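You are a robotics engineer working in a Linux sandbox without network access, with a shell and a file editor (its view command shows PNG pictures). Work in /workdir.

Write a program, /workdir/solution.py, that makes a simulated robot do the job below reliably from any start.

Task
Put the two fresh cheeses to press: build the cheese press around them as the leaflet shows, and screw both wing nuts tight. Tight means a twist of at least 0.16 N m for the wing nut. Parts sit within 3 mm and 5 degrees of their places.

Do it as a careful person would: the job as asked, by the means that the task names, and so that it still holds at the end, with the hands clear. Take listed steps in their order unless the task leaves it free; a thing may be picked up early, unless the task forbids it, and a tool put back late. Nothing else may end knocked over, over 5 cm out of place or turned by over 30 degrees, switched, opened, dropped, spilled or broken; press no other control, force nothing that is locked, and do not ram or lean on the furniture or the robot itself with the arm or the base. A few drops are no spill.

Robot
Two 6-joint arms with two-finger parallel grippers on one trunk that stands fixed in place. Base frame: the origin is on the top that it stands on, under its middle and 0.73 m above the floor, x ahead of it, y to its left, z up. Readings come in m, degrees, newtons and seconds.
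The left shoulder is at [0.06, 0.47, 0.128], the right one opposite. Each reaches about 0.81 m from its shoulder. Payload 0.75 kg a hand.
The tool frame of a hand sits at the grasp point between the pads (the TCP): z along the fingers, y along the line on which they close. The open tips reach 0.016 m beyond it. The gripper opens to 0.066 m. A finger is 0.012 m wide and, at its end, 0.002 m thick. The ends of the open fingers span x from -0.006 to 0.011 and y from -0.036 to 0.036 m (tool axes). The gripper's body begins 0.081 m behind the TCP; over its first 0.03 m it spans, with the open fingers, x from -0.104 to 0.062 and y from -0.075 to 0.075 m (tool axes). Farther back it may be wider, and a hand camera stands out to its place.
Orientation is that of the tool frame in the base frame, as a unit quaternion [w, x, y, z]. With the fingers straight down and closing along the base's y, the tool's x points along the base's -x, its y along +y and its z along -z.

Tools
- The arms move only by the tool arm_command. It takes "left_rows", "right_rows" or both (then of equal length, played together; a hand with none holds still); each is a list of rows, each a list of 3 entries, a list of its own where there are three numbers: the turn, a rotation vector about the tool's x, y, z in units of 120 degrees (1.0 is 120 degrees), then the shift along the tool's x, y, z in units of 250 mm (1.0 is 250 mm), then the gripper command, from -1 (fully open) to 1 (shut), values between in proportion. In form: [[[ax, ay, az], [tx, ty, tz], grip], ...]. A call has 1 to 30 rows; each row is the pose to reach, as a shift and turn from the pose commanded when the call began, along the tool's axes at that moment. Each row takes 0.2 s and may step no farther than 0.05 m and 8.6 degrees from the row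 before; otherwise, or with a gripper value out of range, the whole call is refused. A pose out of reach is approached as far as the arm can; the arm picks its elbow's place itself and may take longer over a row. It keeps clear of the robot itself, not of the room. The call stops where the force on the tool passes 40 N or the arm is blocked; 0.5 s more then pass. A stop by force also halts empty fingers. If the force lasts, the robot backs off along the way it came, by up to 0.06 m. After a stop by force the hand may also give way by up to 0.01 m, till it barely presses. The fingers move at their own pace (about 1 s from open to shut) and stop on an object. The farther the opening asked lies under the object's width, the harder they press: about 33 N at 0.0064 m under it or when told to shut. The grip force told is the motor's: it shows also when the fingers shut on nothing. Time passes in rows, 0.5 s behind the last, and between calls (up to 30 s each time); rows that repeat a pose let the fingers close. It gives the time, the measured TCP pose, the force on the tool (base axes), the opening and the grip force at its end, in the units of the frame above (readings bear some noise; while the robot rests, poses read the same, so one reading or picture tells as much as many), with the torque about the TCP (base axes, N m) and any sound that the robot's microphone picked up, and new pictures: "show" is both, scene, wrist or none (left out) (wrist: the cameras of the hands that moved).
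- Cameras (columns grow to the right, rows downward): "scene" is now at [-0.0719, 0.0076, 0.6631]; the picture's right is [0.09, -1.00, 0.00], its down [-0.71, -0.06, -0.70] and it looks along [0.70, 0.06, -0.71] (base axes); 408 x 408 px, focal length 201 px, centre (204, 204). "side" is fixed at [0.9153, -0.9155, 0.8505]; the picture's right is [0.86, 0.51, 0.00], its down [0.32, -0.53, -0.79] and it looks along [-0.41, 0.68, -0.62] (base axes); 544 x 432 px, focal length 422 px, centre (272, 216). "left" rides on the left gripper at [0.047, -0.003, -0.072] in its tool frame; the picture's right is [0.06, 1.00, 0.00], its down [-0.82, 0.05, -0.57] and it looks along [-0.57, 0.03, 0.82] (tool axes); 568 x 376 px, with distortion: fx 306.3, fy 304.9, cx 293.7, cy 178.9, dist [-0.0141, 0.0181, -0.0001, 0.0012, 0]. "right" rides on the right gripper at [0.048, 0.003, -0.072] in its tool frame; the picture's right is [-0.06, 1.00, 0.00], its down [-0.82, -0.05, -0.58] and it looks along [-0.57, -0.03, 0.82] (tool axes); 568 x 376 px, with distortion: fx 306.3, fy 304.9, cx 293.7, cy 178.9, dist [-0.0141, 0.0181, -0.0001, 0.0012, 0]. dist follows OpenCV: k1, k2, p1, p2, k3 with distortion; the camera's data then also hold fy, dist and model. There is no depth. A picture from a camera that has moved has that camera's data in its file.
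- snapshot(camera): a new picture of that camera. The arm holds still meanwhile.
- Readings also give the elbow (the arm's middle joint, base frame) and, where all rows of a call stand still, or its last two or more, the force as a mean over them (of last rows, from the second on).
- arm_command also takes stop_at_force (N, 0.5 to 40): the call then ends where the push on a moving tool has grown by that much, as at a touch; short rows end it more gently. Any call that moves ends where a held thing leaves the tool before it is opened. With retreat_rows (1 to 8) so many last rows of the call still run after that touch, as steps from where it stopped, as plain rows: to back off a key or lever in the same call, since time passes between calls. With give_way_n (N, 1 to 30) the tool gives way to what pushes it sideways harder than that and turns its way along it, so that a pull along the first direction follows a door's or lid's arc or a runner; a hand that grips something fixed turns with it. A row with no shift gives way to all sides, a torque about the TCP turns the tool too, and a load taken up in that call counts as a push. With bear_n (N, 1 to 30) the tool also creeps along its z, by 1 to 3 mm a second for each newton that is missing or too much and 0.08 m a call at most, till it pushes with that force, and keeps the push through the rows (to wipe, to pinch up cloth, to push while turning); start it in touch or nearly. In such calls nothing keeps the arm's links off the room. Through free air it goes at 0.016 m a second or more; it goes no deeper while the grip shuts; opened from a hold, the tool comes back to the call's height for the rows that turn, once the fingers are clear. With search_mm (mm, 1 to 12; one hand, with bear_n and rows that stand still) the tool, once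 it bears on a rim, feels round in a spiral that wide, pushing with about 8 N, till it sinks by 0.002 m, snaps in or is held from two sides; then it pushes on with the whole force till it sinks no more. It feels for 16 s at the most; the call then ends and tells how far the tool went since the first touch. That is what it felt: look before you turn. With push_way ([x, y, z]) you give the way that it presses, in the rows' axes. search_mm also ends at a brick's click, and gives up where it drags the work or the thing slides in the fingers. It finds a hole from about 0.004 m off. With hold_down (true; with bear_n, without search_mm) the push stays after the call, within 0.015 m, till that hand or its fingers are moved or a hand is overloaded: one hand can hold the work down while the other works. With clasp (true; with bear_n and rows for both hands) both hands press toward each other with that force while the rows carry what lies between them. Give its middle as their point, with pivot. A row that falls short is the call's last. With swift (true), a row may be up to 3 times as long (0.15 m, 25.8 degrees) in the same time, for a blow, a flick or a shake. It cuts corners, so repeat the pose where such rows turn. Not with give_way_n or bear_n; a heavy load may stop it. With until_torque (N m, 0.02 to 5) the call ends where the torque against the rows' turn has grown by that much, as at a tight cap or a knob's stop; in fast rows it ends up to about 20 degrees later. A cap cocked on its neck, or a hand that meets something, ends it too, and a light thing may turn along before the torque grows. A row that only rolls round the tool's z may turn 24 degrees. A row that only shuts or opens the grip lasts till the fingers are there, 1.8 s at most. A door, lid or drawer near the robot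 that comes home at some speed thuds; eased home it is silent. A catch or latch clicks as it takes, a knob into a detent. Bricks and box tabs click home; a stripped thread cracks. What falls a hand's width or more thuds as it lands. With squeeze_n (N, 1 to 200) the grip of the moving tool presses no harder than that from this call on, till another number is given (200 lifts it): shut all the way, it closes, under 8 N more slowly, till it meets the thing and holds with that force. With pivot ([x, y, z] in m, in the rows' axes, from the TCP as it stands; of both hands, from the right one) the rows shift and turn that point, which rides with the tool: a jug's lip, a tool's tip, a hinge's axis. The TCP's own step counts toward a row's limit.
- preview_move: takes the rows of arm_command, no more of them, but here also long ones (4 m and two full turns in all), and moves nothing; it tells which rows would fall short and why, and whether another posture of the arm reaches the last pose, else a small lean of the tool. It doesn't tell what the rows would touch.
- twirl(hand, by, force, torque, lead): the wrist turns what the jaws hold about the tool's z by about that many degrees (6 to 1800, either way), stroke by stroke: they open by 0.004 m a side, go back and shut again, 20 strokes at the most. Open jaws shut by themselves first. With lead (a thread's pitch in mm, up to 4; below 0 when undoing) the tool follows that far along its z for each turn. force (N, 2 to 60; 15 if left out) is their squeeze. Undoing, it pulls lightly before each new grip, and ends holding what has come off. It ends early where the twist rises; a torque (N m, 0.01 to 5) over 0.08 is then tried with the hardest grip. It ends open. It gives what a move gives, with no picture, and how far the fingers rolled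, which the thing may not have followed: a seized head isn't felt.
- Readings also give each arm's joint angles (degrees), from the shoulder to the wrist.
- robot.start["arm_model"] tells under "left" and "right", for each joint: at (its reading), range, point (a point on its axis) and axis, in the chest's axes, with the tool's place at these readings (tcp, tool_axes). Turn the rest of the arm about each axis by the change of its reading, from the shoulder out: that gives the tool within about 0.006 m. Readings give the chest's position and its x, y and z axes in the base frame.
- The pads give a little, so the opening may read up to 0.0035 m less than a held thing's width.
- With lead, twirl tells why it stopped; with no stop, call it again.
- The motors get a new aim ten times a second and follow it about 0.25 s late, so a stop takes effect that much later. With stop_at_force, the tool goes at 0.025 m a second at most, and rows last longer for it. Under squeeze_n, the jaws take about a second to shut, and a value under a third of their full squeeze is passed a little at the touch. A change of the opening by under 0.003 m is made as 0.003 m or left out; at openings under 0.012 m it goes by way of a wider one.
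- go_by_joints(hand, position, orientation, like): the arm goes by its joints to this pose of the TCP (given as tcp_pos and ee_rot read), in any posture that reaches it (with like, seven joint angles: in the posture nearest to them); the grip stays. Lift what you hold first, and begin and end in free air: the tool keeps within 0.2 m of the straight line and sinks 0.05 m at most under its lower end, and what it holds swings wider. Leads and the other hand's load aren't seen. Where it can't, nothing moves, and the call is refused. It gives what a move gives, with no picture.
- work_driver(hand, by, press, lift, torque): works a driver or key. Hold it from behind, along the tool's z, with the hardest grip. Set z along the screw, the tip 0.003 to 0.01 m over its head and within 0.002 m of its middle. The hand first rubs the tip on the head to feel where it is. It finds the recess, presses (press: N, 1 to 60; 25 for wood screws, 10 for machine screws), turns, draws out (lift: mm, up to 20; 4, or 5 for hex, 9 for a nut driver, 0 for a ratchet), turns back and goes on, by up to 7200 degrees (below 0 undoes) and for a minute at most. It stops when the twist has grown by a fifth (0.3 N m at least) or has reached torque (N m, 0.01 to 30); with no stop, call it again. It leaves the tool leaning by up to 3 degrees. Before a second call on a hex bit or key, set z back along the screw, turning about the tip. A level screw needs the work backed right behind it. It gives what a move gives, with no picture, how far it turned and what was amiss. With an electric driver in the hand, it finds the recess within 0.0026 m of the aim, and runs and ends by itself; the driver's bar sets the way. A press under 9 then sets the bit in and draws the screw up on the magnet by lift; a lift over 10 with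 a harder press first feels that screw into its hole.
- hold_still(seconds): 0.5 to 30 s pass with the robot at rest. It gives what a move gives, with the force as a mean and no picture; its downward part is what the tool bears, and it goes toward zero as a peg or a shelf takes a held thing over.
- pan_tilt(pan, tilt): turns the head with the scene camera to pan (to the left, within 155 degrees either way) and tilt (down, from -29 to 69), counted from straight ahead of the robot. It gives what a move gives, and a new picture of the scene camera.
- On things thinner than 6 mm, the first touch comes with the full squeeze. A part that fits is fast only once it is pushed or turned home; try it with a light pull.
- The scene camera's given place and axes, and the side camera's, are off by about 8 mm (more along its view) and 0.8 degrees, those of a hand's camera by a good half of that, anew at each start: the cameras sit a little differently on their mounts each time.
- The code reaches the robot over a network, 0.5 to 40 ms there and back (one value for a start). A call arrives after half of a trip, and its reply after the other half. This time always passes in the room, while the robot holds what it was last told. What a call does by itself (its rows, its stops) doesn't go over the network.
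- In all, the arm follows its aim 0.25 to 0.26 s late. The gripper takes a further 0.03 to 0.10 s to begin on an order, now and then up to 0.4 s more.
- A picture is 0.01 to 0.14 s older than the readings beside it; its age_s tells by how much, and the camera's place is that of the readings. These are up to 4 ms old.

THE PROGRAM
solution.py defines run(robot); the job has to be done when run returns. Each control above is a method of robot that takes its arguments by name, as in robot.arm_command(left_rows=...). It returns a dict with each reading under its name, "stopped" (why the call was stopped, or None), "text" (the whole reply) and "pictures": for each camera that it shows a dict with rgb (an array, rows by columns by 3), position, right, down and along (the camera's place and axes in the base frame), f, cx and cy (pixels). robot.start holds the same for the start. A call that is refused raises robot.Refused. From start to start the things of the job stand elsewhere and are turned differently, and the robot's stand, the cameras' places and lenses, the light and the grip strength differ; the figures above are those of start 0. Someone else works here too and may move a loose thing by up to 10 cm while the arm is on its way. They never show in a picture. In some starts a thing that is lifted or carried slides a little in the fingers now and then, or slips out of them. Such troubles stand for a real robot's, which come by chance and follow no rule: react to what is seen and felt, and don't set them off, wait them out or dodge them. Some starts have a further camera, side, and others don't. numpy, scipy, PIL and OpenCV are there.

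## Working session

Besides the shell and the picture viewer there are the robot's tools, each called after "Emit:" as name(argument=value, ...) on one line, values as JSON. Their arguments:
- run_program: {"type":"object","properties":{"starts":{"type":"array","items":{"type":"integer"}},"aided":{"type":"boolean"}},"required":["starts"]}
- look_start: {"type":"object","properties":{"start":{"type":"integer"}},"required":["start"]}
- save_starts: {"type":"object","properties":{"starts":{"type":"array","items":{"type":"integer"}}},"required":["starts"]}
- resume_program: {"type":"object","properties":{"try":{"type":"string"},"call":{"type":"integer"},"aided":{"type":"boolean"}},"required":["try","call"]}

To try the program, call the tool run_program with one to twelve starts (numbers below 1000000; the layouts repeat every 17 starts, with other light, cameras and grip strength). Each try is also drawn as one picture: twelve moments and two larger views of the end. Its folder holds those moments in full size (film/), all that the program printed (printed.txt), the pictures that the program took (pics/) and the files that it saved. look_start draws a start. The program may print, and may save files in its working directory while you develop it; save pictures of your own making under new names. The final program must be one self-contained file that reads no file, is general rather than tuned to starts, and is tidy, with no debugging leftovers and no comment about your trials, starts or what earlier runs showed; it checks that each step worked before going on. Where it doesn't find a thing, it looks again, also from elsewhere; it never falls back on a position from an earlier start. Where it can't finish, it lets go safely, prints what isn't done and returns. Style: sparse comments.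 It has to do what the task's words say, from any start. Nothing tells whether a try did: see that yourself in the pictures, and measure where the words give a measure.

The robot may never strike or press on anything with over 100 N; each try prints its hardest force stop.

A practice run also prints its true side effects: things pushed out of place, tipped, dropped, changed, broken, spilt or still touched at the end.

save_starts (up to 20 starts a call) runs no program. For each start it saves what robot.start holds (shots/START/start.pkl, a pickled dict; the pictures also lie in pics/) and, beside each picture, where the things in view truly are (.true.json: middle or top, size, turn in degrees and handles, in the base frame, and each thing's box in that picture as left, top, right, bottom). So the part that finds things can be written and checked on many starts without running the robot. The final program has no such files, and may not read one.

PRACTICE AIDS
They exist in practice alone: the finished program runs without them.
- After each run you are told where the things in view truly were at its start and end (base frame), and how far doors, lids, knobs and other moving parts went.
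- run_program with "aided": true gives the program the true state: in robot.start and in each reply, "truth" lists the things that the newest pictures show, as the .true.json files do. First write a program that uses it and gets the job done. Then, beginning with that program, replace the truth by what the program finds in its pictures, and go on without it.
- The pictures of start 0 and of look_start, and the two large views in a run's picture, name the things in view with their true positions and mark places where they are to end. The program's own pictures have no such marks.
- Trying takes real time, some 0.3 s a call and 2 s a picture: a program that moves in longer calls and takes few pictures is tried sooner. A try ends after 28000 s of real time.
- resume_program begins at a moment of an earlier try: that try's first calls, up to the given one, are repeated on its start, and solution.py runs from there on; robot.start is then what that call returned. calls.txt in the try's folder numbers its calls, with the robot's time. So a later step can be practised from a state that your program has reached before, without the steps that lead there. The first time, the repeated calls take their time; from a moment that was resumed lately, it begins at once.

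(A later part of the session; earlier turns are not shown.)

```bash
cd /workdir/dev; cat src/d_*.py src/e_*.py
```

```text
# ---------------------------------------------------------------- arms

SHOULDERS = {"left": np.array([0.06, 0.47, 0.128]), "right": np.array([0.06, -0.47, 0.128])}
JOINT_SIGNS = {"left": np.array([-1, 1, 1, -1, 1, -1]), "right": np.ones(6)}
JOINT_LOW = np.array([-100, -95, 28, -160, 12, -165])
JOINT_HIGH = np.array([100, 66, 160, 160, 121, 165])
UPPER_ARM, FOREARM, HAND = np.array([0.05955, 0, 0.3]), 0.3, 0.1997
JOINT_STEP = np.array([0.04, 0.06, 0.08, 0.1, 0.1, 0.15])
# Errors of an arm: its stand (6), its joints after the first (5) and its camera's mount (6).
ARM_DOUBT = np.r_[5, 5, 3, 0.4, 0.4, 0.7, 0.5, 0.5, 2, 2, 2, 5, 3, 8, 0.5, 0.5, 0.5]
ARM_DRIFT = np.r_[[0.2] * 3, [0.01] * 3, [0.02] * 2, [0.06] * 3, [0] * 6]


def balls(radius, xs, ys, zs):
    return np.array([(x, y, z, radius) for x, y, z in product(xs, ys, zs)]) * MM


FINGER_BALLS = np.vstack([balls(r, (3 - x, 3, 3 + x), [y], [z]) for r, x, y, z in (
    (1, 4.5, 1, 15.6), (1.8, 5.5, 2.4, 10), (3, 6.5, 4.2, 3), (4.6, 8.5, 6.6, -7), (6.6, 10.5, 9.8, -19),
    (9, 14, 14, -35), (12, 17, 16, -54))])
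PALM_BALLS = np.pad(np.vstack([solid.frame(9 * MM) for solid in PALM.solids]), ((0, 0), (0, 1)))
HAND_BALLS = np.vstack([balls(25, [0], (-20, 20), (-45, -5)), balls(28, [0], (-58, -20, 20, 58), [-84]),
                        balls(36, (-88, -45, -5), [0], [-116]), balls(18, [48], [0], [-80])])
# From the hand over the wrist and the elbow down the upper arm.
LIMB_RADII = np.array([36, 36, 42, 42, 44, 44, 44, 40, 36, 36, 36, 36, 38, 40, 40] + [38] * 8) * MM


def moved_balls(T, these):
    return np.c_[apply(T, these[:, :3]), these[:, 3]]


def jaw_poses(tool, opening):
    return [tool @ pose(Y * s * opening / 2, np.diag([1, s, 1])) for s in (-1, 1)]


def links(q):
    """Elbow, wrist and tool pose as seen from the shoulder."""
    R = turn(Z * q[0]) @ turn(Y * q[1])
    elbow = R @ UPPER_ARM
    R = R @ turn(Y * (q[2] - 90))
    wrist = elbow + FOREARM * R[:, 0]
    R = R @ turn(X * q[3]) @ turn(Y * q[4]) @ turn(X * q[5]) @ turn(Y * 90)
    return elbow, wrist, pose(wrist + HAND * R[:, 2], R)


def joints(T):
    """The elbow-up postures for tool poses seen from the shoulder; NaN where there is none."""
    wrist = T[..., :3, 3] - HAND * T[..., :3, 2]
    a, b, c = norm(UPPER_ARM), FOREARM, np.linalg.norm(wrist, axis=-1)
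    c = np.where((c > 0.1) & (c < a + b), c, np.nan)
    kink, swing = np.arctan2(UPPER_ARM[0], UPPER_ARM[2]), np.arctan2(wrist[..., 1], wrist[..., 0])
    lift = np.arccos(wrist[..., 2] / c) - np.arccos((a * a + c * c - b * b) / (2 * a * c)) - kink
    bend = np.pi - np.arccos((a * a + b * b - c * c) / (2 * a * b)) + kink
    ahead = np.multiply.outer(np.cos(swing), X) + np.multiply.outer(np.sin(swing), Y)
    left = np.multiply.outer(np.cos(swing), Y) - np.multiply.outer(np.sin(swing), X)
    level, steep = np.sin(lift + bend)[..., None], np.cos(lift + bend)[..., None]
    W = np.stack([level * ahead + steep * Z, left, level * Z - steep * ahead], -2) @ T[..., :3, :3]
    return np.degrees(np.stack([swing, lift, bend, np.arctan2(W[..., 1, 2], -W[..., 2, 2]),
                                np.arccos(W[..., 0, 2].clip(-1, 1)), np.arctan2(W[..., 0, 1], -W[..., 0, 0])], -1))


def sag(q):
    upper, fore = np.sin(np.radians([q[1] + 11, q[1] + q[2]]))
    return np.array([0, 1.1 * upper + 0.45 * fore, 0.55 * fore, 0, 0, 0])


class Lens:
    """The data of a camera."""

    def __init__(self, picture):
        axes = np.c_[picture["right"], picture["down"], picture["along"]]
        self.pose = pose(picture["position"], Rotation.from_matrix(axes).as_matrix())
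        self.focal = np.array([picture["f"], picture.get("fy", picture["f"])])
        self.centre = np.array([picture["cx"], picture["cy"]]) - 0.5
        self.warp = picture.get("dist", np.zeros(5))
        self.size = np.array(picture["rgb"].shape[1::-1])

    def project(self, points):
        """Pixels of points that are given in the camera's frame."""
        xy = points[..., :2] / np.maximum(points[..., 2:], MM)
        r2 = np.minimum((xy * xy).sum(-1, keepdims=True), 2)
        k1, k2, p1, p2, _ = self.warp
        xy = (xy * (1 + k1 * r2 + k2 * r2 * r2) + 2 * xy.prod(-1, keepdims=True) * [p1, p2]
              + (r2 + 2 * xy * xy) * [p2, p1])
        return xy * self.focal + self.centre


class Arm:
    """One arm: its calibration, and commands that make up for sag and joint friction."""

    def __init__(self, side, start):
        self.side, self.shoulder = side, SHOULDERS[side]
        self.errors = np.zeros(len(ARM_DOUBT))
        self.read(start)
        self.lens = Lens(start["pictures"][side])
        self.mount = inv(self.pose()) @ self.lens.pose
        self.aim, self.way, self.opening = self.q, np.zeros(6), FULL_OPENING
        self.grip = None
        self.table_colour = np.float32([150, 175, 145])
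        # Per joint: what sag() misses, and half the width of the friction's dead band.
        self.lag = np.c_[[0, 0.12, 0, 0, 0.15, 0], [0.26, 0.67, 0.45, 0.17, 0.17, 0.28]]
        self.lag_cov = np.tile(np.diag([0.1, 0.07]) ** 2, (6, 1, 1))

    def read(self, reply):
        """Takes the posture that best agrees with both the joint and the tool readings."""
        q = JOINT_SIGNS[self.side] * np.delete(reply[self.side + "_joint angles"], 2)
        R = Rotation.from_quat(np.roll(reply[self.side + "_ee_rot"], -1)).as_matrix()
        T = links(q)[2]
        noise = np.repeat([0.12, 0.06], 3)
        J = np.array([step_to(T, links(q + dq)[2]) / noise for dq in np.eye(6) * 0.05]).T
        miss = step_to(T, pose(reply[self.side + "_tcp_pos"] - self.shoulder, R)) / noise
        self.q = q + 0.05 * np.linalg.solve(J.T @ J + np.eye(6), J.T @ miss)
        self.width = reply[self.side + "_grip_width"]

    def nudge(self, step):
        self.errors = self.errors + step

    def chain(self):
        return [self]

    def stand(self):
        return nudged(pose(self.shoulder), self.errors[:6])

    def pose(self, q=None):
        return self.stand() @ links((self.q if q is None else q) + np.r_[0, self.errors[6:11]])[2]

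    def camera(self, q=None):
        return self.pose(q) @ nudged(self.mount, self.errors[11:])

    def postures(self, tools):
        q = joints(inv(self.stand()) @ tools)
        return np.where((q > JOINT_LOW) & (q < JOINT_HIGH), q - np.r_[0, self.errors[6:11]], np.nan)

    def solve(self, T):
        q = self.postures(T)
        return None if np.isnan(q).any() else q

    def reach(self, T):
        """The posture for a tool pose, with the tool leant outwards if it has to be."""
        axis = unit(np.cross(T[:3, 3] - self.shoulder, Z))
        for lean in np.arange(0, 8, 0.25) ** 2:
            q = self.solve(turned(T, axis * lean, T[:3, 3]))
            if q is not None:
                return q
        raise Trouble("a place is out of reach")

    def facing(self, point, azimuth, pitch, distance):
        """The tool pose whose camera looks at a point; a pitch of 0 is straight down."""
        T = pointing(point, azimuth, pitch - angle(self.mount[:3, 2], Z))
        return shifted(T, point - apply(T @ self.mount, Z * distance))

    def jaws(self, q):
        return [(JAW, T) for T in jaw_poses(self.pose(q), self.width - 1.5 * MM)]

    def limb(self, q):
        """Balls that cover the arm behind the hand."""
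        elbow, wrist, tool = links(q + np.r_[0, self.errors[6:11]])
        centres = np.vstack([apply(tool, np.outer([-0.145, -0.172], Z)), np.linspace(wrist, elbow, 13),
                             np.outer(np.linspace(0.92, 0.35, 8), elbow)])
        return np.c_[apply(self.stand(), centres), LIMB_RADII]

    def aims(self, path, rest):
        """The commands that lead the joints through the postures of a path.

        A joint that has to move is aimed past its dead band; one at rest is aimed at its middle.
        """
        aims, last, self.way = [], self.q, np.zeros(6)
        for q in path:
            moves = np.abs(q - last) > JOINT_STEP
            self.way = np.where(moves, np.sign(q - last), self.way)
            last = np.where(moves, q, last)
            middle = q - sag(q) - self.lag[:, 0]
            aims.append(middle + self.way * self.lag[:, 1])
        return aims + aims[-1:] + [middle] * rest

    def rows(self, aims):
        """The rows for these aims; an aim that is too far for one row is followed late."""
        origin, rows = inv(links(self.aim)[2]), [np.zeros(6)]
        for aim in aims:
            for share in np.arange(1, 0, -0.05):
                q = self.aim + share * (aim - self.aim)
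                row = step_to(np.eye(4), origin @ links(q)[2])
                step = np.abs(row - rows[-1])
                if norm(step[:3]) < 49 and norm(step[3:]) < (8.5 if step[:5].max() > 1e-6 else 23.5):
                    break
            self.aim, rows = q, rows + [row]
        grip = float(np.clip(1 - 2 * self.opening / FULL_OPENING, -1, 1))
        return [[(row[3:] / 120).tolist(), (row[:3] / 250).tolist(), grip] for row in rows[1:]]

    def learn_lag(self, before, goal):
        """Learns from where a move through free air has left the joints."""
        travel = min(norm(self.q - before), 30)
        self.lag_cov = self.lag_cov + np.diag([5e-5 + 1e-4 * travel, 1e-5 * travel])
        for j in np.flatnonzero(self.way):
            h = np.array([1, -self.way[j]])
            spread = self.lag_cov[j] @ h
            gain = spread / (h @ spread + 0.13 ** 2)
            self.lag[j] += gain * np.clip(self.q[j] - goal[j], -0.4, 0.4)
            self.lag_cov[j] -= np.outer(gain, spread)


# ---------------------------------------------------------------- pictures

# The table's colour under white light; the ranges of hue, saturation and brightness (the table's is 1).
TABLE_GREEN = np.float32([0.858, 1, 0.831])
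SKINS = {"dark wood": ((12, 35), (0.2, 0.85), (0.2, 0.9)), "wood": ((24, 68), (0.14, 0.75), (0.82, 9)),
         "cream": ((25, 80), (-1, 0.33), (1.02, 9)), "steel": ((-999, 999), (-1, 0.115), (0.6, 9)),
         "blue": ((185, 230), (0.22, 2), (0.2, 9)), "red": ((-15, 13), (0.5, 2), (0.05, 9)),
         "brass": ((31, 66), (0.2, 2), (0.35, 9)), "table": ((80, 135), (0.1, 0.35), (0.5, 1.3))}
PALE = ("wood", "cream", "steel", "brass")


def within(values, limits, soft):
    return np.clip(np.minimum(values - limits[0], limits[1] - values) / soft + 0.5, 0, 1)


def sample(image, pixels):
    found = cv2.remap(image, pixels.astype(np.float32).reshape(len(pixels), -1, 2), None,
                      cv2.INTER_LINEAR)
    return found.reshape(pixels.shape[:-1] + image.shape[2:])


class Sight:
    """What the camera of an arm can see from a posture."""

    def __init__(self, arm, q, other):
        self.arm, self.q, self.lens = arm, q, arm.lens
        self.hands = arm.jaws(q) + other.jaws(other.q) + [(PALM, other.pose())]
        self.limb = other.limb(other.q)
        self.taken_from = self.camera()

    def camera(self):
        return self.arm.camera(self.q)

    def pixels(self, points):
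        return self.lens.project(apply(inv(self.camera()), points))

    def sees(self, points, scenery=()):
        camera = self.camera()
        local = apply(inv(camera), points)
        pixels = self.lens.project(local)
        seen = (local[:, 2] > 0.02) & (pixels > 3).all(1) & (pixels < self.lens.size - 4).all(1)
        limb = apply(inv(self.taken_from), self.limb[:, :3])
        ahead = unit(local) @ limb.T
        seen &= ~((ahead > 0) & (ahead < np.linalg.norm(local, axis=1, keepdims=True))
                  & ((limb ** 2).sum(1) - ahead ** 2 < self.limb[:, 3] ** 2)).any(1)
        drift = camera @ inv(self.taken_from)
        things = [(kind, drift @ T) for kind, T in self.hands] + list(scenery)
        rays = unit(points[seen] - camera[:3, 3])
        for kind, T in things:
            centre = T[:3, 3] - camera[:3, 3]
            if (centre @ centre - (rays @ centre) ** 2).min(initial=np.inf) < kind.radius ** 2:
                eye, moved = apply(inv(T), camera[:3, 3]), apply(inv(T), points)
                for solid in kind.solids:
                    seen[seen] = ~solid.hides(eye, moved[seen])
        return seen


class View(Sight):
    """A picture from a hand's camera."""

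    def __init__(self, picture, arm, other):
        super().__init__(arm, arm.q, other)
        self.rgb = picture["rgb"]
        self.image = cv2.GaussianBlur(self.rgb.astype(np.float32), (0, 0), 0.7)
        self.gy, self.gx = np.gradient(self.image, axis=(0, 1))
        self.spread_edges, self.skins = {}, {}
        colours = self.image[::4, ::4].reshape(-1, 3)
        red, green, blue = colours.T
        table = (green > np.max([red, blue, 0.56 * (red + blue)], axis=0)) & (green > 70)
        if table.mean() > 0.04:
            arm.table_colour = np.median(colours[table], axis=0)
        self.white = arm.table_colour / TABLE_GREEN

    def skin_map(self, skin, blur):
        """How much each pixel looks like a material."""
        if (skin, blur) not in self.skins:
            if blur:
                found = cv2.GaussianBlur(self.skin_map(skin, 0), (0, 0), blur * 0.7)
            else:
                hues, saturations, brightnesses = SKINS[skin]
                colours, burnt = self.image / self.white, self.image > 249
                colours = np.where(burnt, colours.max(2, keepdims=True), colours)
                hue, saturation, _ = cv2.split(cv2.cvtColor(colours, cv2.COLOR_RGB2HSV))
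                middle = sum(hues) / 2
                found = (within(wrap(hue - middle) + middle, hues, 2 + 1 / (saturation + 0.001))
                         * np.maximum(within(saturation, saturations, 0.05),
                                      within(saturation + 0.06 * burnt[..., 0], saturations, 0.05))
                         * within(colours[..., 1], brightnesses, 0.15))
            self.skins[skin, blur] = found
        return self.skins[skin, blur]

    def shades(self, skin, points):
        pixels = np.rint(self.pixels(points)).astype(int).clip(0, self.lens.size - 1)
        return self.skin_map(skin, 0)[pixels[:, 1], pixels[:, 0]]

    def edge_map(self, blur):
        """How near each pixel is to an edge, for eight directions of the edge's normal."""
        if blur not in self.spread_edges:
            if blur:
                disc = cv2.getStructuringElement(cv2.MORPH_ELLIPSE, (2 * blur - 1,) * 2)
                maps = [cv2.GaussianBlur(cv2.dilate(m, disc), (0, 0), blur)
                        for m in self.edge_map(0)]
            else:
                xx, xy, yy = [np.einsum("ijk,ijk->ij", a, b) for a, b in (
                    (self.gx, self.gx), (self.gx, self.gy), (self.gy, self.gy))]
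                turns = np.arange(8, dtype=np.float32) * np.float32(np.pi / 8)
                across = np.sqrt(np.abs([xx * c * c + 2 * xy * c * s + yy * s * s
                                         for c, s in zip(np.cos(turns), np.sin(turns))]))
                maps = np.maximum(across - np.roll(across, 4, axis=0) - 2, 0)
                maps = maps / (maps + 6)
            self.spread_edges[blur] = np.array(maps)
        return self.spread_edges[blur]

    def nearest_edges(self, pixels, normals, reach):
        """Offset and strength of the likeliest edge along each normal."""
        steps = np.arange(-reach - 1, reach + 1.1, 0.5)
        line = pixels[:, None] + steps[:, None] * normals[:, None]
        gx, gy = sample(self.gx, line), sample(self.gy, line)
        nx, ny = normals.T[:, :, None, None]
        across = np.linalg.norm(gx * nx + gy * ny, axis=2)
        clean = np.maximum(across - np.linalg.norm(gx * ny - gy * nx, axis=2), 0)[:, 2:-2]
        peak = (across[:, 2:-2] >= across[:, 3:-1]) & (across[:, 2:-2] >= across[:, 1:-3])
        merit = peak * np.sqrt(clean) * np.exp(-(steps[2:-2] / reach) ** 2)
        i, best = np.arange(len(pixels)), merit.argmax(1)
        a, b, c = across[i, best], across[i, best + 2], across[i, best + 4]
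        offset = steps[best + 2] + np.clip((a - c) / np.minimum(2 * (a - 2 * b + c), -1e-3), -0.5, 0.5)
        return offset, clean[i, best] * peak[i, best]


class Trace:
    """The edges of a part that a view should show, and how they move when the part does."""

    def __init__(self, view, kind, T, scenery):
        camera = view.camera()
        eye = apply(inv(T), camera[:3, 3])
        spacing = max(3 * norm(eye) / view.lens.focal[0], kind.radius / 45)
        outlines = [solid.outline(eye, spacing) for solid in kind.solids]
        points, along, side, rim = [np.concatenate(column) for column in zip(*outlines)]
        tinted = np.concatenate([o[3] & (solid.skin == kind.skin) for o, solid in zip(outlines, kind.solids)])
        seen = view.sees(apply(T, points), [(kind, T)] + scenery)
        self.view, self.share = view, (seen & rim).sum() / max(rim.sum(), 1)
        self.points, self.along, self.side, self.rim = points[seen], along[seen], side[seen], rim[seen]
        self.weight, self.tinted, self.skin = np.where(self.rim, 1, 0.4), tinted[seen], kind.skin
        local = apply(inv(camera) @ T, self.points)
        self.pixels = view.lens.project(local)
        x, y, z = local.T
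        flow = np.array([[1 / z, 0 * z, -x / z ** 2], [0 * z, 1 / z, -y / z ** 2]]).transpose(2, 0, 1)
        flow = view.lens.focal[:, None] * flow @ camera[:3, :3].T
        tangent, outward = [np.einsum("nij,nj->ni", flow, v @ T[:3, :3].T)
                            for v in (self.along, self.side)]
        normals = unit(tangent[:, ::-1] * [1, -1])
        self.normals = normals * np.where((normals * outward).sum(1, keepdims=True) < 0, -1, 1)
        turning = np.radians(np.cross((self.points @ T[:3, :3].T)[:, None], flow))
        if not kind.spin:
            turning -= (turning @ T[:3, 2])[..., None] * T[:3, 2]
        self.flow = np.concatenate([flow * MM, turning], axis=2)
        self.some = slice(None, None, len(self.points) // 120 + 1)

    def blur(self, doubt):
        """The doubt of the edges' places, in pixels."""
        return np.sqrt(np.einsum("nij,jk,nik->n", self.flow, doubt, self.flow).mean())

    def moved(self, steps, out=0):
        """Rows and columns of some of the points after each step, `out` pixels outside the edges."""
        pixels = (self.pixels + out * self.normals)[self.some, :, None] + self.flow[self.some] @ steps.T
        return tuple(np.rint(pixels[:, k]).astype(int).clip(0, self.view.lens.size[k] - 1) for k in (1, 0))

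    def merits(self, steps, blur):
        """How well the edges lie on edges of the picture after each of these steps."""
        way = np.rint(np.arctan2(*self.normals[self.some].T[::-1]) * 8 / np.pi).astype(int) % 8
        weight = self.weight[self.some]
        return weight @ self.view.edge_map(blur)[(way[:, None], *self.moved(steps))] / weight.sum()

    def contrasts(self, steps, blur):
        """How much more the picture has the part's colour inside its outline than outside."""
        skin, tinted = self.view.skin_map(self.skin, blur), self.tinted[self.some]
        return tinted @ (skin[self.moved(steps, -1 - blur)] - skin[self.moved(steps, 1 + blur)]) / (tinted.sum() + 1)


def traces_of(views, kind, T, scenery):
    return [t for t in (Trace(view, kind, T, scenery) for view in views) if len(t.points) >= 15]


def hunt(views, kind, T, doubt, scenery):
    """Searches the range of a doubtful pose for the place where the model's edges fit best."""
    draws = np.random.default_rng(0)
    root, best = np.linalg.cholesky(doubt + np.eye(6) * 1e-6), np.zeros((1, 6))
    for scale in (1.3, 0.7, 0.4, 0.22, 0.12):
        traces = traces_of(views, kind, nudged(T, root @ best[0]), scenery)
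        spread = scale * max([t.blur(doubt) for t in traces], default=0)
        if spread < 0.8:
            break
        tries = np.vstack([best, np.repeat(best, 900 // len(best), 0) + scale * draws.normal(size=(900, 6))])
        steps, blur = (tries - best[0]) @ root.T, 1 if spread < 5 else 2 if spread < 12 else 4
        merit = np.mean([t.merits(steps, blur) + 0.3 * t.contrasts(steps, blur) for t in traces], axis=0)
        best = tries[np.argsort(0.005 * (tries ** 2).sum(1) - merit)[:12]]
    return nudged(T, root @ best[0])


class Fit:
    """The pose near T, within its doubt, at which a model best fits the edges in some views."""

    def __init__(self, views, kind, T, doubt, scenery):
        self.kind, self.merit, self.contrast, self.share = kind, 0.0, 0.0, 0.0
        self.pose = hunt(views, kind, T, doubt, scenery)
        # The seventh unknown is how far bright or dark outlines seem to swell, in pixels.
        prior = block_diag(np.linalg.inv(doubt + np.eye(6) * 1e-6), 1 / 0.2 ** 2)
        for reach in (4, 3, 2, 2):
            traces = traces_of(views, kind, self.pose, scenery)
            if not traces:
                return
            offset, strength = np.hstack([t.view.nearest_edges(t.pixels, t.normals, reach)
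                                          for t in traces])
            J = np.vstack([np.c_[np.einsum("ni,nij->nj", t.normals, t.flow), t.rim] for t in traces])
            expected = np.concatenate([t.weight for t in traces])
            found = expected * np.clip((strength - 2.5) / 8, 0, 1)
            step, pull = np.zeros(7), prior @ np.r_[step_to(self.pose, T), 0]
            for width in (1, 0.7, 0.5, 0.35, 0.35):
                weight = found / (1 + ((offset - J @ step) / (width * reach)) ** 2) ** 2 / 0.5 ** 2
                H, b = J.T @ (J * weight[:, None]), J.T @ (weight * offset)
                step = np.linalg.solve(H + prior, b + pull)
            anchor, self.pose = self.pose, nudged(self.pose, step[:6])
        self.merit = found @ np.exp(-(offset - J @ step) ** 2) / expected.sum()
        self.contrast = np.mean([t.contrasts(step[None, :6], 1) for t in traces])
        self.share = max(t.share for t in traces)
        cov = np.linalg.inv(H + np.diag([1e-4] * 6 + [prior[6, 6]]))
        self.anchor, self.step, self.cov = anchor, (cov @ b)[:6], cov[:6, :6]
```

```bash
cd /workdir/dev; cat src/f_*.py src/g_*.py
```

```text
# ---------------------------------------------------------------- what is believed

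def doubt(shift, rise, tilt, yaw):
    return np.diag(np.square([shift, shift, rise, tilt, tilt, yaw], dtype=float))


class Thing:
    """A part, with its pose in the frame of its parent: a hand, another part or the room."""

    def __init__(self, kind, T):
        self.kind, self.local, self.parent, self.lost = kind, T, None, False
        self.lay = T  # how it lay before it was picked up

    def pose(self):
        return self.parent.pose() @ self.local if self.parent else self.local

    def points(self):
        return apply(self.pose(), self.kind.balls[:, :3])

    def chain(self):
        return [self] + (self.parent.chain() if self.parent else [])

    def nudge(self, step):
        self.local = nudged(self.local, step)


class Belief:
    """A Kalman filter over arms and things; each keeps its own mean, this keeps the covariance."""

    def __init__(self):
        self.slots, self.cov = {}, np.zeros((0, 0))

    def reset(self, member, cov):
        if member not in self.slots:
            self.slots[member] = len(self.cov) + np.arange(len(cov))
            self.cov = block_diag(self.cov, cov)
        slot = self.slots[member]
        self.cov[slot] = self.cov[:, slot] = 0
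        self.loosen(member, cov)

    def loosen(self, member, cov):
        self.cov[np.ix_(self.slots[member], self.slots[member])] += cov

    def slope(self, measure, members):
        value = measure()
        J = np.zeros((len(value), len(self.cov)))
        for member in set(members):
            slot = self.slots[member]
            for column, step in zip(slot, np.eye(len(slot)) * 0.01):
                member.nudge(step)
                J[:, column] = (measure() - value) / 0.01
                member.nudge(-step)
        return J

    def correct(self, J, miss, noise):
        """Takes a measurement in, unless it is far from all that is believed."""
        spread = self.cov @ J.T
        weight = np.linalg.inv(J @ spread + noise)
        surprise = miss @ weight @ miss
        if surprise > 50:
            return False
        weight /= max(surprise / 15, 1)
        step = spread @ weight @ miss
        for member, slot in self.slots.items():
            member.nudge(step[slot])
        self.cov -= spread @ weight @ spread.T
        self.cov = (self.cov + self.cov.T) / 2
        return True

    def observe(self, view, thing, scenery, least, slack=0.12):
        """Fits a thing to a view and takes the fit in if its merit is at least `least`."""
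        camera, T = view.camera(), thing.pose()
        J = self.slope(lambda: step_to(T, camera @ inv(view.camera()) @ thing.pose()),
                       [view.arm] + thing.chain())
        lever = np.eye(6)
        lever[:3, 3:] = np.radians(np.cross(T[:3, 3] - camera[:3, 3], np.eye(3))) / MM
        jitter = doubt(slack, slack, slack * 0.8, slack * 0.8)
        if view.arm not in thing.chain():
            jitter += lever @ doubt(0.12, 0.12, 0.05, 0.05) @ lever.T
        fit = Fit([view], thing.kind, T, J @ self.cov @ J.T + jitter, scenery)
        fit.taken = fit.merit >= least and self.correct(
            J, step_to(T, fit.anchor) + fit.step, fit.cov + jitter)
        return fit


# ---------------------------------------------------------------- moving

FAST, SLOW, CREEP = 36, 12, 4  # mm in a row
FAR = 0.03


def through(*postures):
    return np.vstack([postures[0]] + [np.linspace(a, b, int(norm((b - a) * [2, 2, 2, 1, 1, 0.5]) / 3) + 2)[1:]
                                      for a, b in zip(postures, postures[1:])])


def strides(path):
    """The lengths of a path's steps in mm; a turn of the tool by a degree counts as five."""
    tools = [links(q)[2] for q in path]
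    steps = np.array([step_to(A, B) for A, B in zip(tools, tools[1:])])
    return np.maximum(np.linalg.norm(steps[:, :3], axis=1), 5 * np.linalg.norm(steps[:, 3:], axis=1))


def apart(these, those):
    return (np.linalg.norm(these[..., None, :3] - those[:, :3], axis=-1)
            - these[..., None, 3] - those[:, 3]).min(-1)


class Robot:
    """Moves the arms among the things that are believed to be there."""

    def __init__(self, controls):
        self.controls, self.things = controls, []
        self.arms = self.left, self.right = [Arm(side, controls.start) for side in SHOULDERS]

    def other(self, arm):
        return self.right if arm is self.left else self.left

    def held(self, arm):
        return [thing for thing in self.things if thing.parent is arm]

    def call(self, control, moving, **arguments):
        try:
            reply = getattr(self.controls, control)(**arguments)
        except self.controls.Refused as refusal:
            reply = self.controls.hold_still(seconds=0.5)
            reply["stopped"] = f"a move was refused ({refusal})"
        for arm in self.arms:
            arm.read(reply)
            if reply["stopped"] and arm in moving:
                arm.aim = arm.q
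        return reply

    def jump(self, arm, q):
        """Goes to a posture by the joints, after which the commanded pose is known for certain."""
        T = shifted(links(q)[2], arm.shoulder)
        arm.aim = q
        self.call("go_by_joints", [arm], hand=arm.side, position=T[:3, 3].tolist(),
                  orientation=np.roll(Rotation.from_matrix(T[:3, :3]).as_quat(), 1).tolist(),
                  like=np.insert(q * JOINT_SIGNS[arm.side], 2, 0).tolist())

    def send(self, aims, show="none", **options):
        count = max(len(these) for these in aims.values())
        size = int(np.ceil(count / np.ceil(count / 24)))
        for start in range(0, count, size):
            rows = {arm.side + "_rows": arm.rows(these[start:start + size])
                    for arm, these in aims.items()}
            reply = self.call("arm_command", aims, show=show if start + size >= count else "none",
                              **rows, **options)
            if reply["stopped"]:
                raise Trouble(reply["stopped"])
        return reply

    def follow(self, paths, pace, free=True, show="none"):
        """Plays paths of equal length together; `free` tells that nothing will be touched."""
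        paths = {arm: np.vstack([arm.q, path]) for arm, path in paths.items()}
        along = np.r_[0, np.cumsum(np.max([strides(path) for path in paths.values()], axis=0) + 1e-6)]
        count = int(along[-1] / pace) + 3
        speeds = np.minimum(np.minimum(np.arange(count), np.arange(count)[::-1]) + 1, 3)
        at = np.cumsum(speeds) / speeds.sum() * along[-1]
        reply = self.send({arm: arm.aims(np.array([np.interp(at, along, q) for q in path.T]).T, free)
                           for arm, path in paths.items()}, show)
        for arm, path in paths.items():
            if free:
                arm.learn_lag(path[0], path[-1])
        return reply

    def slide(self, arm, T, pace=SLOW, **options):
        """Takes the tool along a straight line."""
        return self.follow({arm: [arm.reach(P) for P in between(arm.pose(), T)]}, pace, **options)

    def settle(self, arm, T, aside, up):
        """Comes to rest within some mm of T, trying again while friction leaves the tool too far off."""
        for attempt in range(8):
            miss = step_to(arm.pose(), T)
            if max(norm(miss[:2]) / aside, abs(miss[2]) / up, norm(miss[3:]) / aside) < 1 + attempt / 6:
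                break
            self.slide(arm, T)

    def set_jaws(self, arms, opening, squeeze=200):
        for arm in arms:
            arm.opening = opening
        return self.send({arm: [arm.aim] * 3 for arm in arms}, squeeze_n=squeeze)

    def gaps(self, these, skip=()):
        """How far each ball is from the table and from the things, up to FAR."""
        points, gap = these[..., :3], these[..., 2].copy()
        for thing in self.things:
            if thing not in skip and not thing.lost:
                local = apply(inv(thing.pose()), points)
                near = (np.abs(local) - thing.kind.half).max(-1) < these[..., 3] + FAR
                if near.any():
                    gap[near] = np.minimum(gap[near], thing.kind.distance(local[near]))
        return np.minimum(gap - these[..., 3], FAR)

    def room(self, arm, path, opening, target=None):
        """The arm's clearance at each posture. Its fingers may touch the target."""
        held, tools = self.held(arm), [arm.pose(q) for q in path]
        ends = [moved_balls(T, FINGER_BALLS) for T in jaw_poses(np.eye(4), opening)]
        ends = np.vstack(ends + [moved_balls(t.local, t.kind.balls) for t in held if t is not target])
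        body = np.array([np.vstack([arm.limb(q), moved_balls(T, PALM_BALLS)]) for q, T in zip(path, tools)])
        tall = np.vstack([t.points() for t in self.things if t not in held and not t.lost])
        tall = np.array([apply(inv(T), tall[tall[:, 2] > 0.03]) for T in tools])
        near = np.linalg.norm(tall + Z * 0.1, axis=2) < 0.15
        palm = np.full(near.shape, FAR)
        palm[near] = PALM.distance(tall[near])
        return np.min([self.gaps(body, held).min(1) - 3 * MM, palm.min(1) - 2 * MM,
                       self.gaps(np.array([moved_balls(T, ends) for T in tools]), held + [target]).min(1)],
                      axis=0)

    def elbow_room(self, arm, path, coming=()):
        """How far, less a margin, the arm keeps from the other one as that is now and is going to be."""
        def body(a, q):
            return np.vstack([a.limb(q), moved_balls(a.pose(q), HAND_BALLS)])
        other = self.other(arm)
        return apart(np.array([body(arm, q) for q in path]),
                     np.vstack([body(other, q) for q in (other.q, *coming)])).min(1) - 0.02

    def exits(self, arm, q):
        """Short ways that lead up and away from a posture, with their lengths."""
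        tool, ways = arm.pose(q), [(0, [q])]
        for height in (0.04, 0.09, 0.15):
            ways.append((height + 0.01, [q, np.maximum(q - [0, 150 * height, 0, 0, 0, 0], JOINT_LOW)]))
            with suppress(Trouble):
                ways.append((height, [q] + [arm.reach(T) for T in between(tool, shifted(tool, Z * height))]))
        return ways

    def route(self, arm, goal):
        """A path to a posture that keeps clear of everything, the other arm included."""
        draws = np.random.default_rng(0)
        pairs = sorted(product(self.exits(arm, arm.q), self.exits(arm, goal)), key=lambda p: p[0][0] + p[1][0])
        ways = [out + back[::-1] for (_, out), (_, back) in pairs]
        for (_, out), (_, back) in pairs * 2:
            detour = (out[-1] + back[-1]) / 2 + draws.normal([0, -15, 0, 0, 0, 0], [12, 12, 15, 15, 15, 25])
            ways.append(out + [detour.clip(JOINT_LOW, JOINT_HIGH)] + back[::-1])
        best = (0, None)
        for count, way in enumerate(ways):
            path = through(*way)
            room = np.minimum(self.room(arm, path, arm.width), self.elbow_room(arm, path))
            along = np.r_[0, np.cumsum(strides(path))] * MM
            eased = np.minimum(room[0] + along / 15, room[-1] + (along[-1] - along) / 15) - 3 * MM
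            best = max(best, (room[room < eased].min(initial=FAR), path), key=first)
            if best[0] > max(0.02 - count * 0.3 * MM, 0.006):
                return best[1]
        raise Trouble("no way is free")

    def travel(self, arm, goal, **options):
        return self.follow({arm: self.route(arm, goal)}, FAST, **options)
```

```bash
cd /workdir/dev; cat src/h_*.py
```

```text
# ---------------------------------------------------------------- looking

# Tool poses of the right arm for a survey: x, y, z, azimuth and lean.
SURVEY = [(0.55, -0.45, 0.28, -120, -30), (0.32, -0.35, 0.26, 0, -15), (0.31, -0.15, 0.25, 10, 0),
          (0.42, -0.17, 0.24, 70, 10), (0.55, -0.25, 0.28, 180, -30), (0.5, -0.55, 0.28, 90, 0),
          (0.35, -0.55, 0.28, 60, 0)]
PARKED = np.array([0, -15, 100, 0, 90, 0])
LEAST = 0.42  # the merit from which on a fit is trusted


def strain(q):
    """Grows as a posture nears the joints' limits, and as the arm straightens and so gets shaky."""
    limits = np.maximum(1 - np.minimum(q - JOINT_LOW, JOINT_HIGH - q) / 12, 0)
    return (limits ** 2).sum(-1) + (np.maximum(80 - q[..., 2], 0) / 33) ** 2


class Observer(Robot):
    """Keeps the belief up to date from the hands' cameras."""

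    def __init__(self, controls):
        super().__init__(controls)
        self.belief = Belief()
        for arm in self.arms:
            self.belief.reset(arm, np.diag(ARM_DOUBT ** 2))

    def add(self, kind, T, cov):
        self.things.append(Thing(kind, T))
        self.belief.reset(self.things[-1], cov)
        return self.things[-1]

    def put(self, thing, parent, T, cov):
        """From now on the thing is believed to be at T and to move with its parent."""
        thing.parent, thing.local = parent, inv(parent.pose()) @ T if parent else T
        self.belief.reset(thing, cov)

    def all_of(self, kind):
        return [thing for thing in self.things if thing.kind is kind]

    def nearest_arm(self, point):
        return min(self.arms, key=lambda arm: norm(arm.shoulder - point))

    def scenery(self, but=None):
        return [(t.kind, t.pose()) for t in self.things if t is not but and t.kind is not UNSEEN and not t.lost]

    def travel(self, arm, goal, **options):
        self.belief.loosen(arm, np.diag(ARM_DRIFT ** 2))
        return super().travel(arm, goal, **options)

    def park(self, arm):
        if np.abs(arm.q - PARKED).max() > 2:
            self.travel(arm, PARKED)

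    def view(self, arm, reply=None):
        reply = reply or self.send({arm: [arm.aim]}, show="wrist")
        return View(reply["pictures"][arm.side], arm, self.other(arm))

    def study(self, view, slack=0.12, skip=None):
        """Fits the things in a view, the large ones first."""
        fits = {}
        for thing in sorted(self.things, key=lambda t: -t.kind.radius):
            if thing is not skip and not thing.lost and thing.kind not in (LEAFLET, PEGS, UNSEEN):
                if view.sees(thing.points()).mean() > 0.12:
                    fits[thing] = self.belief.observe(view, thing, self.scenery(thing), LEAST, slack)
        return fits

    def track(self, views, thing, wide):
        """Follows a thing that may have moved by as much as `wide`; gives the merit of its fit."""
        for view in views:
            self.study(view, skip=thing)
        scenery, T, near = self.scenery(thing), thing.pose(), doubt(0.7, 0.7, 0.7, 0.7)
        fits = [Fit(views, thing.kind, T, cov, scenery)
                for cov in (near, block_diag(wide[:3, :3], near[3:, 3:]), wide)]
        best = max(fits, key=lambda fit: fit.merit - 0.05 * fits.index(fit))
        if best is not fits[0] and best.merit > LEAST:
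            note("      shifted", thing.kind.name, np.array([f.merit for f in fits]) * 100, step_to(T, best.pose))
            self.put(thing, thing.parent, best.pose, doubt(1, 1, 1.5, 1.5))
        fits = [self.belief.observe(view, thing, scenery, LEAST) for view in views]
        return max(fit.merit * fit.taken for fit in fits)

    def vantage(self, arm, points, but=None, unlike=(), coming=()):
        """The posture from which the arm's camera best sees these points, and from a new side."""
        centre, scenery, options = points.mean(0), self.scenery(but), []
        sides = [view.camera()[:3, 3] - centre for view in unlike]
        for azimuth, pitch, distance in product(range(0, 360, 20), (15, 40, 65), (0.18, 0.24, 0.32)):
            q = arm.solve(arm.facing(centre, azimuth, pitch, distance))
            if q is not None:
                novelty = min([angle(arm.camera(q)[:3, 3] - centre, side) for side in sides], default=90)
                options.append((strain(q) / 2 + distance / 0.08 + (max(70 - novelty, 0) / 30) ** 2
                                + abs(pitch - 45) / 50 + norm(q - arm.q) / 300, q))
        found = []
        for cost, q in sorted(options, key=first):
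            if len(found) > 2 and cost > sorted(option[0] for option in found)[2]:
                break
            if min(self.room(arm, [q], arm.width)[0], self.elbow_room(arm, [q], coming)[0]) > 0.015:
                seen = Sight(arm, q, self.other(arm)).sees(points, scenery).mean()
                if seen > 0.15:
                    found.append((cost + 7 * (1 - seen), q))
        for _, q in sorted(found, key=first)[:3]:
            with suppress(Trouble):
                self.route(arm, q)
                return q
        return None

    def behold(self, arm, points, **options):
        """A view of these points, if the arm can get one."""
        q = self.vantage(arm, points, **options)
        return [] if q is None else [self.view(arm, self.travel(arm, q, show="wrist"))]

    def survey(self, arm):
        side, views = 1 if arm is self.right else -1, []
        for x, y, z, azimuth, lean in SURVEY:
            q = arm.reach(pointing((x, side * y, z), side * azimuth, lean))
            views.append(self.view(arm, self.travel(arm, q, show="wrist")))
        self.park(arm)
        return views


# ---------------------------------------------------------------- finding

CELL = 0.003
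GRID = np.moveaxis(np.mgrid[0.2:0.82:CELL, -0.75:0.75:CELL, 0:1], 0, -1)[:, :, 0]
TABLE = (GRID[..., 0] > 0.27) & (GRID[..., 0] < 0.78) & (np.abs(GRID[..., 1]) < 0.64)
PARTS = [PAN, BAR, HOOP, HOOP, CHEESE, CHEESE, FOLLOWER, FOLLOWER, SPRING, SPRING, COLLAR, COLLAR, NUT, NUT]


def stencil(kind, yaw):
    """A filter that answers to the part's footprint on another colour."""
    body, reach = kind.solids[0], int(kind.radius / CELL) + 6
    cells = np.moveaxis(np.mgrid[-reach:reach + 1, -reach:reach + 1, 0:1], 0, -1)[:, :, 0] * CELL
    depth = body.depth(cells @ turn(Z * yaw) + body.centre)
    inside, around = depth < 0, (depth > 0.003) & (depth < 0.015)
    return inside / inside.sum() - around / around.sum()


class Finder(Observer):
    """Finds parts by their colour and makes sure of them by their edges."""

    def rating(self, fit, but=None):
        """How well a fit agrees with the pictures, less what it floats or sinks into other things."""
        gap = self.gaps(moved_balls(fit.pose, fit.kind.balls), [but] + self.all_of(PEGS)).min()
        twin = any(norm((t.pose() - fit.pose)[:3, 3]) < 1.5 * t.kind.half.min()
                   for t in self.all_of(fit.kind) if t is not but)
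        return fit.merit + 0.3 * fit.contrast - max(abs(gap) / MM - 2, 0) * 0.03 - twin

    def ground(self, places, but):
        """The places lifted onto what is known to lie there."""
        heights = np.zeros(len(places))
        for kind, T in self.scenery(but):
            if kind in (TRAY, BASE, PAN):
                near = np.linalg.norm(places - T[:3, 3], axis=1) < kind.radius + 0.02
                eye = T[:3, 3] * [1, 1, 0] + Z * 20
                rays = (places[near] - eye) @ T[:3, :3]
                top = 20 * (1 - kind.solids[0].entry(apply(inv(T), eye), rays))
                heights[near] = np.maximum(heights[near], top)
        return places + np.outer(heights, Z)

    def sightings(self, kind, views, region, but=None):
        """Places on the ground, with headings, where the views show a patch like the part."""
        places, scenery = self.ground(GRID[region], but), self.scenery(but)
        points = places + Z * (kind.solids[0].centre[2] - kind.corners[:, 2].min())
        shades = np.array([view.shades(kind.skin, points) for view in views])
        if kind in (TRAY, BASE):
            shades = 0.35 * shades + 0.65 * (1 - np.array([view.shades("table", points) for view in views]))
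        some = shades.max(0) > 0.3
        alike, weights = [(k, T) for k, T in scenery if k.skin in PALE and kind.skin in PALE], []
        for view in views:
            rays = points[some] - view.camera()[:3, 3]
            seen = view.sees(points[some], scenery) & view.sees(points[some] + unit(rays) * 0.03, alike)
            weights.append(seen / (rays ** 2).sum(1))
        votes, cells = np.zeros(region.shape, np.float32), tuple(np.argwhere(region)[some].T)
        votes[cells] = (weights * shades[:, some]).sum(0) / (np.sum(weights, 0) + 4)
        yaws = range(0, 180, 4) if kind.radius > 0.05 else [0]
        answers = np.array([cv2.filter2D(votes, -1, stencil(kind, yaw), borderType=cv2.BORDER_CONSTANT)[region]
                            for yaw in yaws])
        best, found = answers.max(0), []
        while len(found) < 5 and best.max() > 0.04:
            i = best.argmax()
            found.append((places[i], yaws[answers[:, i].argmax()]))
            best[np.linalg.norm((places - places[i])[:, :2], axis=1) < 1.5 * kind.half[:2].min() + 0.01] = 0
        return found

    def identify(self, kind, views, place, yaw, but):
        """The best fit of a part that lies level or leans at a place."""
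        scenery, points = self.scenery(but), apply(kind.resting(place, 0, yaw), kind.balls[:, :3])
        views = sorted(views, key=lambda v: -v.sees(points, scenery).mean() / norm(v.camera()[:3, 3] - place))[:4]
        large, fits = kind.radius > 0.05, []
        for tilt in kind.tilts:
            for turned_by in [0] if large or not (tilt % 180 or kind.spin) else range(0, 360, 30):
                T = kind.resting(place, tilt, yaw + turned_by)
                if not any(likeness(kind, T, S) for S, _ in fits):
                    fits.append((T, Fit(views, kind, T, doubt(5, 0.5, 0.5, 3 if large else 12), scenery)))
        level = sorted([(self.rating(fit, but), fit) for _, fit in fits], key=first, reverse=True)
        starts = [fit.pose for rating, fit in level[:3] if rating > max(0.3, level[0][0] - 0.2)]
        if 0.2 < level[0][0] < 0.75 and not large:
            starts += [kind.resting(place * [1, 1, 0.5], 25, way) for way in range(0, 360, 60)]
        leaning = [Fit(views, kind, T, doubt(4, 4, 4 if large else 12, 2 if large else 10), scenery) for T in starts]
        rating, best = max(level[:1] + [(self.rating(fit, but) - 0.03, fit) for fit in leaning], key=first)
        again = Fit(views, kind, best.pose, doubt(1.5, 1, 2, 2), scenery)
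        return max((rating, best), (self.rating(again, but) - 0.03, again), key=first)

    def find(self, kind, views, region, but=None):
        """The pose of a part that is not yet known, or None."""
        found = [(0.5, None)]
        for place, yaw in self.sightings(kind, views, region, but):
            rating, fit = self.identify(kind, views, place, yaw, but)
            note("   candidate", kind.name, fit.pose[:3, 3] / MM, angle(fit.pose[:3, 2], Z), fit.merit, fit.contrast, rating)
            found.append((rating, fit.pose))
            if rating > 0.7:
                break
        return max(found, key=first)[1]

    def lay(self, thing, T):
        """Believes a thing to lie at T, on whatever is under it."""
        def gap():
            return self.gaps(moved_balls(thing.pose(), thing.kind.balls), others).min() / MM
        others = [t for t in self.things if t.kind is not TRAY or t is thing]
        self.put(thing, None, T, doubt(2, 1.5, 2, 2))
        tilt = angle(T[:3, 2], Z)
        if min(tilt, 180 - tilt) < 3 and abs(gap()) < 3:
            thing.local = turned(T, turn_onto(T[:3, 2], Z * np.sign(T[2, 2])), T[:3, 3])
            self.put(thing, None, shifted(thing.local, -Z * gap() * MM), doubt(2, 0.4, 0.5, 2))
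        elif abs(gap()) < 3:
            self.put(thing, None, shifted(T, -Z * gap() * MM / 2), doubt(2, 0.8, 2, 2))

    def calibrate(self, views):
        """Finds the trays and the base in rough views, and with them the errors of the arms."""
        def support(kind, T):
            fits = [Fit([view], kind, T, doubt(20, 10, 3, 5), []) for view in views]
            return sum(fit.merit + fit.contrast for fit in fits)
        for slacks in ((8, 5), (5, 3, 1.5)):
            self.things = []
            for kind, count in ((TRAY, 2), (BASE, 1)):
                for place, yaw in self.sightings(kind, views, TABLE)[:count]:
                    poses = [kind.resting(place * [1, 1, 0], 0, yaw + quarter) for quarter in (0, 90)]
                    self.add(kind, max(poses, key=lambda T: support(kind, T)), doubt(15, 0.3, 0.1, 5))
            for slack, view in product(slacks, views):
                self.study(view, slack)

    def explore(self):
        """Looks the table over from above, clear of all that may stand on it, and maps it."""
        self.things = [Thing(UNSEEN, np.eye(4))]
        for arm in self.arms:
            self.park(arm)
        self.recognise(self.survey(self.left) + self.survey(self.right))

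    def recognise(self, views):
        def add_best(kind, fits):
            self.add(kind, max(fits, key=lambda fit: fit.merit + 0.3 * fit.contrast).pose, doubt(1, 1, 1, 1))
        self.calibrate(views)
        add_best(LEAFLET, [Fit(views, LEAFLET_FACE, flat(0.2, y), doubt(25, 0.5, 0.3, 6), [])
                           for y in np.arange(-0.15, 0.16, 0.06)])
        for kinds, slack in ((PARTS[:8], 0.6), (PARTS[8:], 0.12)):
            for kind in kinds:
                T = self.find(kind, views, TABLE)
                if T is not None:
                    self.lay(self.add(kind, T, doubt(2, 2, 2, 2)), T)
            for view in views:
                self.study(view, slack)
        add_best(PEGS, [Fit(views, PEGS, T, doubt(0.5, 0.3, 0.1, 0.2), self.scenery())
                        for tray in self.all_of(TRAY) for T in spun(tray.pose(), 180)])

    def search(self, kind, around, thing=None):
        """Looks for a part in ever wider circles, from ever new sides."""
        views = []
        for radius in (0.14, 0.2, 0.35, 2):
            ring_of_places = around * [1, 1, 0] + ring(min(radius * 0.6, 0.2) / MM, 20, n=12)
            for arm in sorted(self.arms, key=lambda arm: norm(arm.shoulder - around)):
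                for _ in range(2):
                    if radius < 1 and (radius > 0.15 or len(views) < 2):
                        self.park(self.other(arm))
                        views += self.behold(arm, ring_of_places, but=thing, unlike=views)
                if radius > 1:
                    views += self.survey(arm)
            for view in views:
                self.study(view, skip=thing)
            T = views and self.find(kind, views, np.linalg.norm((GRID - around)[..., :2], axis=2) < radius, thing)
            if T is not None and len(T):
                thing = thing or self.add(kind, T, doubt(2, 2, 2, 2))
                self.lay(thing, T)
                return self.track(views[-3:], thing, doubt(2, 1, 2, 2))
        raise Stuck(f"a {kind.name} is nowhere to be seen")
```

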